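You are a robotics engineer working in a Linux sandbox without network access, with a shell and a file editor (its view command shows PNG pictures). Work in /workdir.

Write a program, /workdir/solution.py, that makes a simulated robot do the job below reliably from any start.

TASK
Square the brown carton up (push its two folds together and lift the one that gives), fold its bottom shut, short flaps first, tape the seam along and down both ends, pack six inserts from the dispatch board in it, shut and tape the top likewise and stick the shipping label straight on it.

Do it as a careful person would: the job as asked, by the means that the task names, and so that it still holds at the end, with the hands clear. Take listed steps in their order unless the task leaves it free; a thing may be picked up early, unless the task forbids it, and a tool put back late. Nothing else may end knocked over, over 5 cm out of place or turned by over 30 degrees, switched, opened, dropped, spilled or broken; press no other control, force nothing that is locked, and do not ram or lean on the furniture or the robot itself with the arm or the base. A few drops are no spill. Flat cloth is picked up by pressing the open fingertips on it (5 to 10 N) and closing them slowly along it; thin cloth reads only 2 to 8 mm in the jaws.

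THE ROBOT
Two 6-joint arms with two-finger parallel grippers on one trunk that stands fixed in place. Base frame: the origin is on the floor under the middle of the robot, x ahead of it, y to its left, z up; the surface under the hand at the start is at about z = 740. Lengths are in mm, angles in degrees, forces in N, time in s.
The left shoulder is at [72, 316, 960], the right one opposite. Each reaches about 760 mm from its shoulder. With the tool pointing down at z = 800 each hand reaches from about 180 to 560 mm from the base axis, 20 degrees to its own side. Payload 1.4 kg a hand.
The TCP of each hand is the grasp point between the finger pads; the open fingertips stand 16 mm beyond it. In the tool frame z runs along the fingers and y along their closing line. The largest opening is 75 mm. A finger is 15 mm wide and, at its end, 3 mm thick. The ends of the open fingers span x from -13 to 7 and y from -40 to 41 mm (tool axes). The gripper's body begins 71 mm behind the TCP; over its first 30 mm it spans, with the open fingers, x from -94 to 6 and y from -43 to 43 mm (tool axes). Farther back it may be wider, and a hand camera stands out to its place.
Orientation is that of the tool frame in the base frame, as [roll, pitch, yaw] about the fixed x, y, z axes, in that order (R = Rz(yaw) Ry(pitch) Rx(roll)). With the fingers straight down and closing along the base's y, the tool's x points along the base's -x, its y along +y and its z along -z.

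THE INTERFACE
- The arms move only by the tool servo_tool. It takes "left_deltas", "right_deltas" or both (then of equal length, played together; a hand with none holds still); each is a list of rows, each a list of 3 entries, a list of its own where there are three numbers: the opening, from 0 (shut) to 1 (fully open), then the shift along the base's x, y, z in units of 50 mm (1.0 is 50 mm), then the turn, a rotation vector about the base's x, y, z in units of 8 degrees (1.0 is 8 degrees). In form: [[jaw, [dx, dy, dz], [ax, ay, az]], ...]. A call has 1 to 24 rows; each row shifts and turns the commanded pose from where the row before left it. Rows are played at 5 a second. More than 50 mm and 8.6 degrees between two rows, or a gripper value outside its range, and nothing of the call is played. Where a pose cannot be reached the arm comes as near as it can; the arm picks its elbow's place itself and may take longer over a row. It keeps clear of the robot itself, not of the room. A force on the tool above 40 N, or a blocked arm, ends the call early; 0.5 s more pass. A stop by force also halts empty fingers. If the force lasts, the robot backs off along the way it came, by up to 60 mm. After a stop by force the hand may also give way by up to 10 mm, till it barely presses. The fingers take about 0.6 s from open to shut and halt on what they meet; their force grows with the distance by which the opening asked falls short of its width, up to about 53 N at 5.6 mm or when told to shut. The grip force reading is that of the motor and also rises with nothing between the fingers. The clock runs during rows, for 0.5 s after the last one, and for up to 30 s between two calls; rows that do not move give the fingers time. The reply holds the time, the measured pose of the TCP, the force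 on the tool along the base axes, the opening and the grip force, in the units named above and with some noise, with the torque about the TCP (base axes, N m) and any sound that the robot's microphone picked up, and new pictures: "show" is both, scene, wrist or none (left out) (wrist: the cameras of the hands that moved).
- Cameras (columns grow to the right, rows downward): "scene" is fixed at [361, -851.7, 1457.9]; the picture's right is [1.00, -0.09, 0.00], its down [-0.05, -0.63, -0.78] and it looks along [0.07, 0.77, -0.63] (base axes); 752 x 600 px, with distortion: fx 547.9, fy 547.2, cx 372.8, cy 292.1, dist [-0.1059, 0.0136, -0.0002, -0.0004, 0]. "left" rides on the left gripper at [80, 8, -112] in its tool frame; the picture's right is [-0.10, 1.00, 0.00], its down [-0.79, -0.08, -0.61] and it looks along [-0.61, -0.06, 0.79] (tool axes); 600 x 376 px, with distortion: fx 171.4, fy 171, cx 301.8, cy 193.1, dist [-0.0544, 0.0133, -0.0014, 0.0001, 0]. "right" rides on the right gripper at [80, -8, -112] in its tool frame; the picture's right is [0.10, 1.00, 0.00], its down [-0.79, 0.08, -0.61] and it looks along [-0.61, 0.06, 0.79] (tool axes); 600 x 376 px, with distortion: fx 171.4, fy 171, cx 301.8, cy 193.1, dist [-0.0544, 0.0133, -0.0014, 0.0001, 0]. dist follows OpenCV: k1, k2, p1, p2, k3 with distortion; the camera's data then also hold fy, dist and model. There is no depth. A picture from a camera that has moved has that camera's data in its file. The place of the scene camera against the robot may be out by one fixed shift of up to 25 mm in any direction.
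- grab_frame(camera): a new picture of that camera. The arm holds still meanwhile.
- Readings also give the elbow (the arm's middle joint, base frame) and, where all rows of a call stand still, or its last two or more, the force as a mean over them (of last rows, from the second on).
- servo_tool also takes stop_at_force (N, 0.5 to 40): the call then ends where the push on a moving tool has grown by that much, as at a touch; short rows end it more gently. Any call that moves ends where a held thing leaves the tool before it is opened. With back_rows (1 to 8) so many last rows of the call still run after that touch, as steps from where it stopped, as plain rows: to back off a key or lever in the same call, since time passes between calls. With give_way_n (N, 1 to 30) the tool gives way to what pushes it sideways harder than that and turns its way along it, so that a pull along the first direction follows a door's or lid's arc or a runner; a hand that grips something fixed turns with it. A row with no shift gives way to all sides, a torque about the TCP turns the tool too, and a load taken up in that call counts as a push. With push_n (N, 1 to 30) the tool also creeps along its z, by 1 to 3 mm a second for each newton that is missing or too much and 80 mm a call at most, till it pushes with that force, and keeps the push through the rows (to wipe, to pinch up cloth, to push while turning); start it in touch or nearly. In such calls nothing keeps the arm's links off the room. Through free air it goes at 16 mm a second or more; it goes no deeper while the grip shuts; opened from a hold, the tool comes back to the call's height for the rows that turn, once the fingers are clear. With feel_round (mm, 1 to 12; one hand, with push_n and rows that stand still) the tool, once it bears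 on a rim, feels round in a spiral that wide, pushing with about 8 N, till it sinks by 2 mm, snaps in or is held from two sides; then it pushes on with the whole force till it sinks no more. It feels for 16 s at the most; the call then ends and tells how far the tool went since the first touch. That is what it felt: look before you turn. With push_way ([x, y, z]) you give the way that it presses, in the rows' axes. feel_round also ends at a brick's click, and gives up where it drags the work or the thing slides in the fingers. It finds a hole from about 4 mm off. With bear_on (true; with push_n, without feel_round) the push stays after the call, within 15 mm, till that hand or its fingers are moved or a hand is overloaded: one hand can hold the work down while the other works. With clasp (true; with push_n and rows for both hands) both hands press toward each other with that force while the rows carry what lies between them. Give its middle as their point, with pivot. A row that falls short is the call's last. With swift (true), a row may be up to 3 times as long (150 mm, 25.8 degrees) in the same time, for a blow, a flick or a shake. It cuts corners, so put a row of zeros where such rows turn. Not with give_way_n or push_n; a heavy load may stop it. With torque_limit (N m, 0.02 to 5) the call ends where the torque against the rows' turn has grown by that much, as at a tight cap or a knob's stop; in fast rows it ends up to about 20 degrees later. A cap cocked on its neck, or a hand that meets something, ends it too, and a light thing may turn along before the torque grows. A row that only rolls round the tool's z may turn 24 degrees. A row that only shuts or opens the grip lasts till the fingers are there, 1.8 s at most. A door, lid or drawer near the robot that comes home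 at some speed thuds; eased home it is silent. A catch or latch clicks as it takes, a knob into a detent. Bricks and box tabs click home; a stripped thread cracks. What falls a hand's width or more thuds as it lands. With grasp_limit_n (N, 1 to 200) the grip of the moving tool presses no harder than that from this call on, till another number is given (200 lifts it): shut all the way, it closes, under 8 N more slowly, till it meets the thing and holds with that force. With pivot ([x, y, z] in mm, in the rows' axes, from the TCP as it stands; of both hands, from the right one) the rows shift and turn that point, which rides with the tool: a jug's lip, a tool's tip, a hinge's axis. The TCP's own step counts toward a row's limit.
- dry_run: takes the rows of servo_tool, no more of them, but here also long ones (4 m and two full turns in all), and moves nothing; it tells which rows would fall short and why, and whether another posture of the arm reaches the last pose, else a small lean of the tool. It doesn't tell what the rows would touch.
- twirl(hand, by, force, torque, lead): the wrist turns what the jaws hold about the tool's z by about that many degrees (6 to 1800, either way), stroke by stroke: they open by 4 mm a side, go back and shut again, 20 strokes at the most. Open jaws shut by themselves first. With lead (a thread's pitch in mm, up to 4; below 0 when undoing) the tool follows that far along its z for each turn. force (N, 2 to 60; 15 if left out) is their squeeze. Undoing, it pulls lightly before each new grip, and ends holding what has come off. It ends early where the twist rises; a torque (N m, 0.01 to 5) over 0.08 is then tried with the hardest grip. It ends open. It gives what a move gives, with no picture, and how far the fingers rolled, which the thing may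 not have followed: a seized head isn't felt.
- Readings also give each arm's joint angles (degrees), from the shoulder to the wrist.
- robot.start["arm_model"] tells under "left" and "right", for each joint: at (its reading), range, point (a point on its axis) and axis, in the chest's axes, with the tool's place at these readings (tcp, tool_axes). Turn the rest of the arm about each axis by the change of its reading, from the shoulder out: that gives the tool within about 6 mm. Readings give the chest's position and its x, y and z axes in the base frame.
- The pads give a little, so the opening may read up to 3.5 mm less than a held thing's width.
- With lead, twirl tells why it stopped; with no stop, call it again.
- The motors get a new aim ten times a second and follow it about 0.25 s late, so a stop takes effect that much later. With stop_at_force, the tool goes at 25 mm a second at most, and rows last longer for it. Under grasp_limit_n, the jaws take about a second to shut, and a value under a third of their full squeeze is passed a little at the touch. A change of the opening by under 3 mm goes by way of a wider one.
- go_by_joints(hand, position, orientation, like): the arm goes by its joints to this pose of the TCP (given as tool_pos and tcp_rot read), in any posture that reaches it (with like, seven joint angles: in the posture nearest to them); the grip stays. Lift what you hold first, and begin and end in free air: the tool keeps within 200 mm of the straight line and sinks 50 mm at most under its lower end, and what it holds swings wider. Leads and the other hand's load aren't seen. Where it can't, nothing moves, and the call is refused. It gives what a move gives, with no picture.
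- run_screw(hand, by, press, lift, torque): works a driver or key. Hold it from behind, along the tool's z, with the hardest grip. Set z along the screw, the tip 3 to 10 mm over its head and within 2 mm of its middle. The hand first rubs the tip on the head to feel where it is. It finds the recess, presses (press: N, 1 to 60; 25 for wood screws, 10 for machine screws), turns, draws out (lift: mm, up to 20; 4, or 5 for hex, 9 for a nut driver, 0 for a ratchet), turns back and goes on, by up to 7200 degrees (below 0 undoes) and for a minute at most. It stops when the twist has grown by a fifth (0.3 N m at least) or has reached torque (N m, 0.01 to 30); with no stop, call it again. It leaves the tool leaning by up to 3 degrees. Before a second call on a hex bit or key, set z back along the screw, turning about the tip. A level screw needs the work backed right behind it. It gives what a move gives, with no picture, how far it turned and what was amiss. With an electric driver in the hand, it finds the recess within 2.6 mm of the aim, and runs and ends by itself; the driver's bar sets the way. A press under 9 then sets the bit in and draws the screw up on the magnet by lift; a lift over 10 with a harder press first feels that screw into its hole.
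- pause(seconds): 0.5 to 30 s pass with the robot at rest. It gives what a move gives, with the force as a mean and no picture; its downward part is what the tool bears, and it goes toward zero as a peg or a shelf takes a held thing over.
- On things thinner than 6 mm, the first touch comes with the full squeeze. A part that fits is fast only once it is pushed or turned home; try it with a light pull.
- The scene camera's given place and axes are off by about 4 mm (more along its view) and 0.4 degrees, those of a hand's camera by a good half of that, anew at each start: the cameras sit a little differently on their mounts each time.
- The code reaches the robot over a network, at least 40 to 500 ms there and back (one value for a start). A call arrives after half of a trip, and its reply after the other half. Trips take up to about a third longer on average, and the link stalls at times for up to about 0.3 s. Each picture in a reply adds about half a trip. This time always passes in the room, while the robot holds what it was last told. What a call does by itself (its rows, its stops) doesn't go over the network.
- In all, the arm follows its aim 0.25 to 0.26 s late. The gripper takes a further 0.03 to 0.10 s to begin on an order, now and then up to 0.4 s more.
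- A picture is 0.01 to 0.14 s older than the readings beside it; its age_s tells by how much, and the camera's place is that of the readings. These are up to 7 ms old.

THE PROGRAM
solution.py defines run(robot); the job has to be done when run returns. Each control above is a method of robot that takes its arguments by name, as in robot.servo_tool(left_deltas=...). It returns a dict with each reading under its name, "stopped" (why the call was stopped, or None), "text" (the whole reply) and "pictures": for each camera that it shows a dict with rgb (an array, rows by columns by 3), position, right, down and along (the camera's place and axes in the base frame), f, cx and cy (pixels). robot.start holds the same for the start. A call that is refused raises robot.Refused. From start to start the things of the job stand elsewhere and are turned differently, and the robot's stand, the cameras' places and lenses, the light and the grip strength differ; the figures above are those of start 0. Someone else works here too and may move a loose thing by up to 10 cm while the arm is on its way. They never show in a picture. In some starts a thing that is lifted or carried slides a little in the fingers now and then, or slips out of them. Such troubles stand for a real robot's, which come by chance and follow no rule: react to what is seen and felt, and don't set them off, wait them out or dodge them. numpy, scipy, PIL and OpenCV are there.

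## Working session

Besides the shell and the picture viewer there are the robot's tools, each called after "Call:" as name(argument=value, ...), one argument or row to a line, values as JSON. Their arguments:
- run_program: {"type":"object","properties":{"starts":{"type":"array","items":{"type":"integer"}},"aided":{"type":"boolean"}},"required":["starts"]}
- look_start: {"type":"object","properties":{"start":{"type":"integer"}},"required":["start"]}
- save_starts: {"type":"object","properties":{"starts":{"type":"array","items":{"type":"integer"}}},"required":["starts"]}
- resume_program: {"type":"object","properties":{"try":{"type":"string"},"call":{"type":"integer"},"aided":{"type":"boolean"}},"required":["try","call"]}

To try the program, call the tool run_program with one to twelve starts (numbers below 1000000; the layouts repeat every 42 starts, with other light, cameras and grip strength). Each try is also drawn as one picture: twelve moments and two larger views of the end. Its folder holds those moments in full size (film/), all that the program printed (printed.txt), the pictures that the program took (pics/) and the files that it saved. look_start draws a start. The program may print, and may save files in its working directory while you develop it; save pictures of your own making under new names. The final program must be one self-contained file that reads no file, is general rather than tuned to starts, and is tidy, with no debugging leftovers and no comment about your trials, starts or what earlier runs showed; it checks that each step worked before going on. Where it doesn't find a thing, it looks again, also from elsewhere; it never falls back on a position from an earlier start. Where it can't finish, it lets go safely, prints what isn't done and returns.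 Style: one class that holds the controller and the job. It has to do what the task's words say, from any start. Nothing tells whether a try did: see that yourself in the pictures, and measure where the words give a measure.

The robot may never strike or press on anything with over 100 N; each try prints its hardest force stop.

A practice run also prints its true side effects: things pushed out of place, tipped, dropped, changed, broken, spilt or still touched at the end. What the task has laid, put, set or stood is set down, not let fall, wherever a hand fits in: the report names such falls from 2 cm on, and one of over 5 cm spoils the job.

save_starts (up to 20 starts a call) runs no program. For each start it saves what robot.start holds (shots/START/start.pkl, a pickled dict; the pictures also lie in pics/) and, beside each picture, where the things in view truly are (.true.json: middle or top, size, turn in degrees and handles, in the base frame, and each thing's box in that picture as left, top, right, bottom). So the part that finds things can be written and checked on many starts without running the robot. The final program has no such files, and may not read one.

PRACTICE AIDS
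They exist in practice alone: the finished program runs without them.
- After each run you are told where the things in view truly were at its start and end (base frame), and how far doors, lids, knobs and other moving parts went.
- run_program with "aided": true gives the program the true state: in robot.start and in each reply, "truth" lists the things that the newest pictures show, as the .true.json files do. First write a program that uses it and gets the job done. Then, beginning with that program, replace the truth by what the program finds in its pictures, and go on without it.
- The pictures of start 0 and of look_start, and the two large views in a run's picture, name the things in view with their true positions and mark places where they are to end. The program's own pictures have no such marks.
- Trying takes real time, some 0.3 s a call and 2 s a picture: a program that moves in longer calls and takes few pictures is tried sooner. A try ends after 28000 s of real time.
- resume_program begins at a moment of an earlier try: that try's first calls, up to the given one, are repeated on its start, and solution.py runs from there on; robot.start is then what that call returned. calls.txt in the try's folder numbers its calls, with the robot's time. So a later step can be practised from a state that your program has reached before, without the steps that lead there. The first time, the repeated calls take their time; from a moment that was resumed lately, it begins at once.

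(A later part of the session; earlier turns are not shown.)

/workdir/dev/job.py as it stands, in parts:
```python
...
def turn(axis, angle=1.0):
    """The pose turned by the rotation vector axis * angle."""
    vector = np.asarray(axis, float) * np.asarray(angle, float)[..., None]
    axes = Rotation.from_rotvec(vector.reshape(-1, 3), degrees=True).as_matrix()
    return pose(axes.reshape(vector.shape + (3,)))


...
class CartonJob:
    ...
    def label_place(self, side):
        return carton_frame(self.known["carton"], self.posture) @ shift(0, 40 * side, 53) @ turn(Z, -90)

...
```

Call:
run_program(
  starts=[139,141,144,128,159],
  aided=true,
)

```text
start 139: the program ran to its end; ended at 70 s after 38 calls; force stops 0; side effects: pk label is still touched; picture: runs/072_start139/film.png
truly, at the start (base frame, mm): brown carton middle [521.0, 140.0, 742.0], turned -92.0 degrees; insert middle [501.0, 423.0, 765.0], turned -86.0 degrees; brown carton inside top [476.0, 142.0, 828.0], turned -92.0 degrees; insert middle [399.0, 416.0, 765.0], turned -85.0 degrees; insert middle [608.0, 349.0, 765.0], turned -85.0 degrees; insert middle [506.0, 342.0, 765.0], turned -84.0 degrees; insert middle [405.0, 335.0, 765.0], turned -88.0 degrees; insert middle [603.0, 430.0, 765.0], turned -87.0 degrees; shipping label middle [524.0, -375.0, 823.0], turned -89.0 degrees; brown carton back bottom flap middle [420.0, -26.0, 752.0], turned to 0.0 degrees (shut 90.0, open 0.0); brown carton right bottom flap middle [422.0, -61.0, 745.0], turned to -0.0 degrees (shut 90.0, open 0.0); brown carton front bottom flap middle [427.0, 144.0, 742.0], turned to 0.0 degrees (shut 90.0, open 0.0); brown carton left bottom flap middle [432.0, 179.0, 749.0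], turned to 0.0 degrees (shut 90.0, open 0.0); brown carton back wall middle [513.0, -30.0, 752.0], turned to 178.0 degrees (shut 90.0, open 0.0); brown carton left wall middle [522.0, 175.0, 749.0], turned to 2.0 degrees (shut 90.0, open 0.0); blue tape gun middle [479.0, -237.0, 777.0], turned 3.0 degrees
truly, at the end (base frame, mm): brown carton middle [521.0, 140.0, 742.0], turned -92.0 degrees; insert middle [501.0, 423.0, 765.0], turned -86.0 degrees; brown carton inside top [476.0, 142.0, 828.0], turned -92.0 degrees; insert middle [399.0, 416.0, 765.0], turned -85.0 degrees; insert middle [608.0, 349.0, 765.0], turned -85.0 degrees; insert middle [506.0, 342.0, 765.0], turned -84.0 degrees; insert middle [405.0, 335.0, 765.0], turned -88.0 degrees; insert middle [603.0, 430.0, 765.0], turned -87.0 degrees; shipping label middle [478.0, -370.0, 868.0], turned -94.0 degrees; label feeder middle [554.0, -376.0, 785.0], turned -88.0 degrees; taping board middle [481.0, -308.0, 744.0], turned -88.0 degrees; blue tape gun middle [482.0, -239.0, 777.0], turned 4.0 degrees; brown carton right bottom flap middle [422.0, -61.0, 745.0], turned to -0.0 degrees (shut 90.0, open 0.0); dispatch board middle [500.0, 382.0, 744.0], turned -86.0 degrees; brown carton back bottom flap middle [420.0, -26.0, 752.0], turned to 0.0 degrees (shut 90.0, open 0.0); brown carton back wall middle [513.0, -30.0, 752.0], turned to 178.0 degrees (shut 90.0, open 0.0)
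truly, parts that move: brown carton back bottom flap turns from 90 (shut) to 0 (open) degrees: 0 at the start, 0 to 0 on the way, 0 at the end; brown carton right bottom flap turns from 90 (shut) to 0 (open) degrees: -0 at the start, -0 to -0 on the way, -0 at the end; brown carton front bottom flap turns from 90 (shut) to 0 (open) degrees: 0 at the start, 0 to 0 on the way, 0 at the end; brown carton left bottom flap turns from 90 (shut) to 0 (open) degrees: 0 at the start, 0 to 0 on the way, 0 at the end; brown carton back wall turns from 90 (shut) to 0 (open) degrees: 178 at the start, 178 to 178 on the way, 178 at the end; brown carton left wall turns from 90 (shut) to 0 (open) degrees: 2 at the start, 2 to 2 on the way, 2 at the end

start 141: the program ran to its end; ended at 69 s after 41 calls; force stops 0; side effects: pk label is still touched; picture: runs/072_start141/film.png
truly, at the start (base frame, mm): brown carton middle [362.0, 133.0, 742.0], turned -84.0 degrees; insert middle [293.0, 395.0, 765.0], turned -28.0 degrees; brown carton inside top [318.0, 128.0, 828.0], turned -84.0 degrees; insert middle [465.0, 532.0, 765.0], turned -28.0 degrees; insert middle [393.0, 573.0, 765.0], turned -30.0 degrees; insert middle [365.0, 354.0, 765.0], turned -31.0 degrees; insert middle [343.0, 484.0, 765.0], turned -29.0 degrees; insert middle [415.0, 443.0, 765.0], turned -27.0 degrees; shipping label middle [439.0, -393.0, 823.0], turned -82.0 degrees; brown carton back bottom flap middle [287.0, -46.0, 752.0], turned to 0.0 degrees (shut 90.0, open 0.0); brown carton front bottom flap middle [269.0, 123.0, 742.0], turned to 0.0 degrees (shut 90.0, open 0.0); brown carton back wall middle [380.0, -36.0, 752.0], turned to 178.0 degrees (shut 90.0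, open 0.0); brown carton left bottom flap middle [269.0, 158.0, 749.0], turned to 0.0 degrees (shut 90.0, open 0.0); brown carton left wall middle [358.0, 168.0, 749.0], turned to 2.0 degrees (shut 90.0, open 0.0); brown carton back top flap middle [473.0, -26.0, 752.0], turned to 0.0 degrees (shut 90.0, open 0.0); brown carton front top flap middle [455.0, 143.0, 742.0], turned to 0.0 degrees (shut 90.0, open 0.0)
truly, at the end (base frame, mm): brown carton middle [362.0, 133.0, 742.0], turned -84.0 degrees; insert middle [293.0, 395.0, 765.0], turned -28.0 degrees; brown carton inside top [318.0, 128.0, 828.0], turned -84.0 degrees; insert middle [465.0, 532.0, 765.0], turned -28.0 degrees; insert middle [393.0, 573.0, 765.0], turned -30.0 degrees; insert middle [365.0, 354.0, 765.0], turned -31.0 degrees; insert middle [343.0, 484.0, 765.0], turned -29.0 degrees; insert middle [415.0, 443.0, 765.0], turned -27.0 degrees; shipping label middle [398.0, -398.0, 867.0], turned -80.0 degrees; label feeder middle [475.0, -391.0, 785.0], turned -81.0 degrees; taping board middle [394.0, -333.0, 744.0], turned -81.0 degrees; blue tape gun middle [386.0, -265.0, 777.0], turned 11.0 degrees; dispatch board middle [377.0, 460.0, 744.0], turned -29.0 degrees; brown carton back bottom flap middle [287.0, -46.0, 752.0], turned to 0.0 degrees (shut 90.0, open 0.0); brown carton back wall middle [380.0, -36.0, 752.0], turned to 178.0 degrees (shut 90.0, open 0.0); brown carton left wall middle [358.0, 168.0, 749.0], turned to 2.0 degrees (shut 90.0, open 0.0)
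truly, parts that move: brown carton back bottom flap turns from 90 (shut) to 0 (open) degrees: 0 at the start, 0 to 0 on the way, 0 at the end; brown carton front bottom flap turns from 90 (shut) to 0 (open) degrees: 0 at the start, 0 to 0 on the way, 0 at the end; brown carton back wall turns from 90 (shut) to 0 (open) degrees: 178 at the start, 178 to 178 on the way, 178 at the end; brown carton left bottom flap turns from 90 (shut) to 0 (open) degrees: 0 at the start, 0 to 0 on the way, 0 at the end; brown carton left wall turns from 90 (shut) to 0 (open) degrees: 2 at the start, 2 to 2 on the way, 2 at the end; brown carton back top flap turns from 90 (shut) to 0 (open) degrees: 0 at the start, 0 to 0 on the way, 0 at the end; brown carton front top flap turns from 90 (shut) to 0 (open) degrees: 0 at the start, 0 to 0 on the way, 0 at the end; brown carton left top flap turns from 90 (shut) to 0 (open) degrees: 0 at the start, 0 to 0 on the way, 0 at the end

start 144: the program ran to its end; ended at 77 s after 42 calls; force stops 0; side effects: pk label is still touched; picture: runs/072_start144/film.png
truly, at the start (base frame, mm): brown carton middle [449.0, -78.0, 742.0], turned -94.0 degrees; insert middle [380.0, 284.0, 765.0], turned -22.0 degrees; brown carton inside top [404.0, -74.0, 828.0], turned -94.0 degrees; insert middle [495.0, 347.0, 765.0], turned -21.0 degrees; insert middle [456.0, 253.0, 765.0], turned -20.0 degrees; insert middle [418.0, 158.0, 765.0], turned -24.0 degrees; insert middle [419.0, 378.0, 765.0], turned -23.0 degrees; insert middle [342.0, 189.0, 765.0], turned -21.0 degrees; shipping label middle [520.0, -591.0, 823.0], turned -86.0 degrees; brown carton left bottom flap middle [362.0, -36.0, 749.0], turned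 to 0.0 degrees (shut 90.0, open 0.0); brown carton front bottom flap middle [355.0, -71.0, 742.0], turned to 0.0 degrees (shut 90.0, open 0.0); dispatch board middle [417.0, 265.0, 744.0], turned -22.0 degrees; brown carton back bottom flap middle [343.0, -240.0, 752.0], turned to 0.0 degrees (shut 90.0, open 0.0); brown carton left wall middle [451.0, -42.0, 749.0], turned to 2.0 degrees (shut 90.0, open 0.0); brown carton right bottom flap middle [345.0, -276.0, 745.0], turned to -0.0 degrees (shut 90.0, open 0.0); brown carton back wall middle [437.0, -247.0, 752.0], turned to 178.0 degrees (shut 90.0, open 0.0)
truly, at the end (base frame, mm): brown carton middle [449.0, -78.0, 742.0], turned -94.0 degrees; insert middle [380.0, 284.0, 765.0], turned -22.0 degrees; brown carton inside top [404.0, -74.0, 828.0], turned -94.0 degrees; insert middle [495.0, 347.0, 765.0], turned -21.0 degrees; insert middle [456.0, 253.0, 765.0], turned -20.0 degrees; insert middle [418.0, 158.0, 765.0], turned -24.0 degrees; insert middle [419.0, 378.0, 765.0], turned -23.0 degrees; insert middle [342.0, 189.0, 765.0], turned -21.0 degrees; shipping label middle [474.0, -587.0, 870.0], turned -86.0 degrees; taping board middle [476.0, -530.0, 744.0], turned -85.0 degrees; label feeder middle [553.0, -593.0, 785.0], turned -85.0 degrees; blue tape gun middle [473.0, -461.0, 777.0], turned 7.0 degrees; brown carton right bottom flap middle [345.0, -276.0, 745.0], turned to -0.0 degrees (shut 90.0, open 0.0); brown carton back wall middle [437.0, -247.0, 752.0], turned to 178.0 degrees (shut 90.0, open 0.0); dispatch board middle [417.0, 265.0, 744.0], turned -22.0 degrees; brown carton back top flap middle [531.0, -254.0, 752.0], turned to 0.0 degrees (shut 90.0, open 0.0)
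truly, parts that move: brown carton left bottom flap turns from 90 (shut) to 0 (open) degrees: 0 at the start, 0 to 0 on the way, 0 at the end; brown carton front bottom flap turns from 90 (shut) to 0 (open) degrees: 0 at the start, 0 to 0 on the way, 0 at the end; brown carton back bottom flap turns from 90 (shut) to 0 (open) degrees: 0 at the start, 0 to 0 on the way, 0 at the end; brown carton left wall turns from 90 (shut) to 0 (open) degrees: 2 at the start, 2 to 2 on the way, 2 at the end; brown carton right bottom flap turns from 90 (shut) to 0 (open) degrees: -0 at the start, -0 to -0 on the way, -0 at the end; brown carton back wall turns from 90 (shut) to 0 (open) degrees: 178 at the start, 178 to 178 on the way, 178 at the end; brown carton right wall turns from 90 (shut) to 0 (open) degrees: 2 at the start, 2 to 2 on the way, 2 at the end; brown carton back top flap turns from 90 (shut) to 0 (open) degrees: 0 at the start, 0 to 0 on the way, 0 at the end

start 128: the program ran to its end; ended at 66 s after 39 calls; force stops 0; side effects: pk label is still touched; picture: runs/072_start128/film.png
truly, at the start (base frame, mm): brown carton middle [338.0, -74.0, 742.0], turned -91.0 degrees; insert middle [540.0, 169.0, 765.0], turned 21.0 degrees; brown carton inside top [294.0, -73.0, 828.0], turned -91.0 degrees; insert middle [464.0, 137.0, 765.0], turned 24.0 degrees; insert middle [424.0, 230.0, 765.0], turned 23.0 degrees; insert middle [383.0, 324.0, 765.0], turned 22.0 degrees; insert middle [499.0, 263.0, 765.0], turned 25.0 degrees; insert middle [459.0, 357.0, 765.0], turned 24.0 degrees; shipping label middle [443.0, -583.0, 823.0], turned -91.0 degrees; brown carton left bottom flap middle [249.0, -37.0, 749.0], turned to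 0.0 degrees (shut 90.0, open 0.0); brown carton front bottom flap middle [245.0, -72.0, 742.0], turned to 0.0 degrees (shut 90.0, open 0.0); brown carton left wall middle [339.0, -39.0, 749.0], turned to 2.0 degrees (shut 90.0, open 0.0); brown carton left top flap middle [429.0, -41.0, 749.0], turned to 0.0 degrees (shut 90.0, open 0.0); brown carton front top flap middle [432.0, -76.0, 742.0], turned to 0.0 degrees (shut 90.0, open 0.0); brown carton back bottom flap middle [241.0, -242.0, 752.0], turned to 0.0 degrees (shut 90.0, open 0.0); brown carton back wall middle [335.0, -244.0, 752.0], turned to 178.0 degrees (shut 90.0, open 0.0)
truly, at the end (base frame, mm): brown carton middle [338.0, -74.0, 742.0], turned -91.0 degrees; insert middle [540.0, 169.0, 765.0], turned 21.0 degrees; brown carton inside top [294.0, -73.0, 828.0], turned -91.0 degrees; insert middle [464.0, 137.0, 765.0], turned 24.0 degrees; insert middle [424.0, 230.0, 765.0], turned 23.0 degrees; insert middle [383.0, 324.0, 765.0], turned 22.0 degrees; insert middle [499.0, 263.0, 765.0], turned 25.0 degrees; insert middle [459.0, 357.0, 765.0], turned 24.0 degrees; shipping label middle [394.0, -577.0, 875.0], turned -88.0 degrees; label feeder middle [472.0, -585.0, 785.0], turned -91.0 degrees; taping board middle [402.0, -514.0, 744.0], turned -91.0 degrees; blue tape gun middle [407.0, -445.0, 777.0], turned 1.0 degrees; brown carton back wall middle [335.0, -244.0, 752.0], turned to 178.0 degrees (shut 90.0, open 0.0); brown carton back top flap middle [429.0, -246.0, 752.0], turned to 0.0 degrees (shut 90.0, open 0.0); dispatch board middle [463.0, 243.0, 744.0], turned 23.0 degrees; brown carton back bottom flap middle [241.0, -242.0, 752.0], turned to 0.0 degrees (shut 90.0, open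 0.0)
truly, parts that move: brown carton left bottom flap turns from 90 (shut) to 0 (open) degrees: 0 at the start, 0 to 0 on the way, 0 at the end; brown carton front bottom flap turns from 90 (shut) to 0 (open) degrees: 0 at the start, 0 to 0 on the way, 0 at the end; brown carton left wall turns from 90 (shut) to 0 (open) degrees: 2 at the start, 2 to 2 on the way, 2 at the end; brown carton left top flap turns from 90 (shut) to 0 (open) degrees: 0 at the start, 0 to 0 on the way, 0 at the end; brown carton front top flap turns from 90 (shut) to 0 (open) degrees: 0 at the start, 0 to 0 on the way, 0 at the end; brown carton back bottom flap turns from 90 (shut) to 0 (open) degrees: 0 at the start, 0 to 0 on the way, 0 at the end; brown carton back wall turns from 90 (shut) to 0 (open) degrees: 178 at the start, 178 to 178 on the way, 178 at the end; brown carton right wall turns from 90 (shut) to 0 (open) degrees: 2 at the start, 2 to 2 on the way, 2 at the end

start 159: the program ran to its end; ended at 73 s after 40 calls; force stops 0; side effects: pk label is still touched; picture: runs/072_start159/film.png
truly, at the start (base frame, mm): brown carton middle [381.0, 12.0, 742.0], turned -8.0 degrees; insert middle [586.0, 268.0, 765.0], turned 41.0 degrees; brown carton inside top [374.0, -32.0, 828.0], turned -8.0 degrees; insert middle [456.0, 286.0, 765.0], turned 43.0 degrees; insert middle [387.0, 360.0, 765.0], turned 42.0 degrees; insert middle [446.0, 416.0, 765.0], turned 44.0 degrees; insert middle [516.0, 342.0, 765.0], turned 45.0 degrees; insert middle [526.0, 211.0, 765.0], turned 44.0 degrees; shipping label middle [503.0, -527.0, 823.0], turned -92.0 degrees; brown carton left bottom flap middle [333.0, -72.0, 749.0], turned to 0.0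 degrees (shut 90.0, open 0.0); brown carton left wall middle [346.0, 17.0, 749.0], turned to 2.0 degrees (shut 90.0, open 0.0); brown carton front bottom flap middle [367.0, -81.0, 742.0], turned to 0.0 degrees (shut 90.0, open 0.0); brown carton left top flap middle [359.0, 106.0, 749.0], turned to 0.0 degrees (shut 90.0, open 0.0); brown carton front top flap middle [394.0, 105.0, 742.0], turned to 0.0 degrees (shut 90.0, open 0.0); brown carton back bottom flap middle [535.0, -106.0, 752.0], turned to 0.0 degrees (shut 90.0, open 0.0); brown carton back wall middle [549.0, -13.0, 752.0], turned to 178.0 degrees (shut 90.0, open 0.0)
truly, at the end (base frame, mm): brown carton middle [381.0, 12.0, 742.0], turned -8.0 degrees; insert middle [586.0, 268.0, 765.0], turned 41.0 degrees; brown carton inside top [374.0, -32.0, 828.0], turned -8.0 degrees; insert middle [456.0, 286.0, 765.0], turned 43.0 degrees; insert middle [387.0, 360.0, 765.0], turned 42.0 degrees; insert middle [446.0, 416.0, 765.0], turned 44.0 degrees; insert middle [516.0, 342.0, 765.0], turned 45.0 degrees; insert middle [526.0, 211.0, 765.0], turned 44.0 degrees; shipping label middle [460.0, -521.0, 871.0], turned -89.0 degrees; taping board middle [469.0, -463.0, 744.0], turned -90.0 degrees; label feeder middle [539.0, -533.0, 785.0], turned -90.0 degrees; blue tape gun middle [472.0, -394.0, 777.0], turned 2.0 degrees; dispatch board middle [489.0, 311.0, 744.0], turned 43.0 degrees; brown carton back bottom flap middle [535.0, -106.0, 752.0], turned to 0.0 degrees (shut 90.0, open 0.0)
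truly, parts that move: brown carton left bottom flap turns from 90 (shut) to 0 (open) degrees: 0 at the start, 0 to 0 on the way, 0 at the end; brown carton left wall turns from 90 (shut) to 0 (open) degrees: 2 at the start, 2 to 2 on the way, 2 at the end; brown carton front bottom flap turns from 90 (shut) to 0 (open) degrees: 0 at the start, 0 to 0 on the way, 0 at the end; brown carton left top flap turns from 90 (shut) to 0 (open) degrees: 0 at the start, 0 to 0 on the way, 0 at the end; brown carton front top flap turns from 90 (shut) to 0 (open) degrees: 0 at the start, 0 to 0 on the way, 0 at the end; brown carton back bottom flap turns from 90 (shut) to 0 (open) degrees: 0 at the start, 0 to 0 on the way, 0 at the end; brown carton back wall turns from 90 (shut) to 0 (open) degrees: 178 at the start, 178 to 178 on the way, 178 at the end
```

```bash
cd /workdir; for s in 139 141 144 128 159; do echo "== $s"; grep -h "^L \|Error\|Trace" runs/072_start$s/log.txt | tr '\n' ';' | sed 's/  */ /g'; echo; done
```

```text
== 139
L old open [ -0. -40. 1.8] 41.2;L old shut [ -0.9 -31.2 14.9] 0.0;L slow open [ -1.8 -38.7 1.9] 40.9;L slow shut [ -1.2 -37.8 3. ] 0.0;L slowpush open [ -0.9 -38.8 2.1] 41.2;L slowpush shut [ 1.3 -28.2 16.6] 0.0;L peel [ 2.5 -64.9 18.7] 0.0;L off [ 1.8 -73. 91.9] 0.0;L true off [ 8.2 11.3 -11.7];L true moved [ 9.2 11.3 -11.7];L true back [ 6.3 12. -10.4];
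== 141
L old open [ 0.5 -40.8 0.1] 40.8;L old shut [ 7.8 -26.7 18.5] 0.0;L slow open [ -0.2 -41.3 -0.9] 40.8;L slow shut [ 1.4 -40.9 -0.1] 1.2;L slowpush open [ -0.3 -40.1 1. ] 41.2;L slowpush shut [ 4.2 -39.8 0.9] 1.8;L peel [ 1. -56.4 28.9] 0.0;L off [ -0.2 -72.5 95.3] 0.0;L true off [-1.3 14. -8.6];L true moved [ 0.4 13.6 -10.6];L true back [-0.9 14.9 -4.9];
== 144
L old open [ 2.8 -41.6 2.5] 41.0;L old shut [ 8.6 -36.2 16.4] 0.0;L slow open [ 1.8 -41. 3.2] 41.3;L slow shut [ 4.7 -34.4 15.7] 0.0;L slowpush open [ 1.3 -41.4 2.3] 41.5;L slowpush shut [ 8.9 -34.3 16.4] 0.0;L peel [ -1.9 -65.8 12.9] 0.0;L off [ -0. -74.4 91.7] 0.0;L true off [ 4.8 9.8 -12.5];L true moved [ 6.2 7.9 -13.7];L true back [ 6.7 9.4 -9.3];
== 128
L old open [ -2.1 -40.8 -1.1] 40.9;L old shut [ 2.4 -32.5 14.7] 0.3;L slow open [ 0.1 -39.2 1.2] 41.1;L slow shut [ 6.2 -31.2 14.8] 0.3;L slowpush open [ 2.2 -39.6 3.7] 40.9;L slowpush shut [ 8.9 -32.9 14.9] 0.1;L peel [ 2.4 -63.3 22.7] 0.1;L off [ 1.1 -71.6 96.6] 0.1;L true off [ -0.9 1.6 -11.1];L true moved [ 1.3 0.3 -10.9];L true back [-0.5 3. -9.5];
== 159
L old open [ 0.2 -41. 1.6] 41.0;L old shut [ 4. -32.9 16.3] 0.3;L slow open [ -0.3 -41.3 1.5] 41.5;L slow shut [ 4.8 -32.2 18. ] 0.0;L slowpush open [ -0.3 -39.6 1.9] 41.3;L slowpush shut [ 6.6 -30.8 18.4] 0.0;L peel [ -3.2 -63.1 18.2] 0.0;L off [ -2.9 -72.6 92.5] 0.0;L true off [ 1.8 12.8 -8.7];L true moved [ 4.5 12.3 -9.4];L true back [ 2.3 12.4 -6.7];
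```

```bash
cd /workdir; cat dev/whole; cat dev/build; sed -n 150,200p dev/dv.py; cat dev/src/99_end.py; cat dev/sm
```

```text
cd /workdir; bash dev/build
{ echo 'import os; os.environ["OMP_NUM_THREADS"]=os.environ["OPENBLAS_NUM_THREADS"]="1"'; cat dev/job.py; grep -Ev '^(import job|from job import|job.print=|import os;)' dev/dv.py; echo 'cv2.setNumThreads(1)'; echo '@guarded'; echo 'def run(c): c.run()'; } > solution.py
cat /workdir/dev/src/*.py > /workdir/dev/job.py
        for a,b in(('left wall','right wall'),('','back wall')):
            if a in t and b in t:
                l,r=put(s.gauge,np.array([t[a]['centre'],t[b]['centre']],float)); break
        else: return None
        ax=rotate(s.gauge,np.array(t[b]['axis']))
        return np.r_[(l+r)/2,heading(l-r)+(0 if a else -90) if abs(l-r)[2]<60 else heading(ax)-90]
    def angles(s):
        o=' '.join(f"{k[13:].replace(' bottom flap','B').replace(' top flap','T').replace(' wall','W').replace('front','f').replace('back','b').replace('left','l').replace('right','r')}={v['now']:.0f}" for k,v in sorted(s.truth.items()) if 'now' in v and k in s.fresh and abs(v['now'])>1.5)
        c=s.truth.get('brown carton')
        if s.true_roller(): return print(f'[{s.n}]',s.true_roller(),s.true_carton(),' '.join(x for x in o.split() if x[:2] in('fT','bT','fB','bB') and float(x.split('=')[1])>20))
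        print('      true',s.true_carton(),o,'tilt',c and 'brown carton' in s.fresh and c['tilt'])
def guarded(f):
    def run(robot):
        c=Dev(robot)
        try: f(c)
        except Exception:
            print(traceback.format_exc()[-700:]); c.log('died'); c.scene('died'); c.save('died')
    return run


def run(robot):
    CartonJob(robot).run()
cd /workdir/runs; n=$(ls -d */ | tail -1 | cut -c1-3); for d in ${1:-$n}_start*; do echo "# $d: $(grep -c '^Done' $d/log.txt) done; t=$(grep checkpoint $d/log.txt | awk '{printf "%d ", $7}') real $(grep checkpoint $d/log.txt | tail -1 | awk '{print $9}')"; grep -E '^(FAIL|Not done|[A-Za-z]*Error)|label \[|rips|! .*(thud|stop|force|reach|left the|crack|slid)' $d/log.txt | grep -v "look label" | sed 's/  */ /g' | cut -c1-${2:-190} | uniq | head -${3:-12}; done
```

```bash
cd /workdir; cat > /tmp/e3.py <<'E'
import sys; sys.path.insert(0,'/tmp'); from ed import *
sub('80_label.py','@ turn(Z, -90)','@ turn(Z, -91)')
E
python3 /tmp/e3.py; bash dev/whole; python3 dev/names.py dev/job.py | grep -v local; cat dev/all.py | head -30; timeout 500 python3 dev/all.py "c.run()" 0.0 0 2 5 12 33 38 2>&1 | tail -30 | cut -c1-200
```

```text
unused globals ['run']
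undefined attrs set()
unused methods ['__init__', 'run'] unused attrs set()
"""runs solution.py's steps on the fake robot in all layouts; prints the worst ratings"""
import os; os.environ["OMP_NUM_THREADS"]=os.environ["OPENBLAS_NUM_THREADS"]="1"
import sys,io; sys.path.insert(0,'/workdir'); sys.path.insert(0,'/workdir/dev')
import dv; from dv import *
from multiprocessing import Pool
steps=sys.argv[1]; thr=float(sys.argv[2]); ns=list(map(int,sys.argv[3:])) or range(42)
def one(n):
    dv._f=io.StringIO(); c=Dev(Fake(n)); c.tour(); c.survey(None); err=''
    try: exec(steps,globals(),{'c':c})
    except Exception as e: err=' !! '+str(e)+' @'+'>'.join(f'{f.name}:{f.lineno}' for f in traceback.extract_tb(e.__traceback__)[2:5])
    L=[re.sub(' +',' ',l.replace('choose','')) for l in dv._f.getvalue().split('\n') if l.startswith('   choose') and float(l.split()[-1])<thr or os.environ.get('SHOW','@') in l]
    return f'{n}: '+'; '.join(dict.fromkeys(L))+err if L or err else ''
seen={}
with Pool(2) as p:
    for r in p.imap(one,ns):
        k=r.split(":",1)[-1]; seen[k]=seen.get(k,0)+1
        if r and seen[k]<3: builtins.print(r,flush=True)
builtins.print({k[:40]:v for k,v in seen.items() if v>2})
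2:  pack 0 -32 insert 6 [ 0. 0. 12. 6.] -0.04;  pack 0 30 insert 4 [ 0. 8. 22. 6.] -0.07
{'': 5}
```

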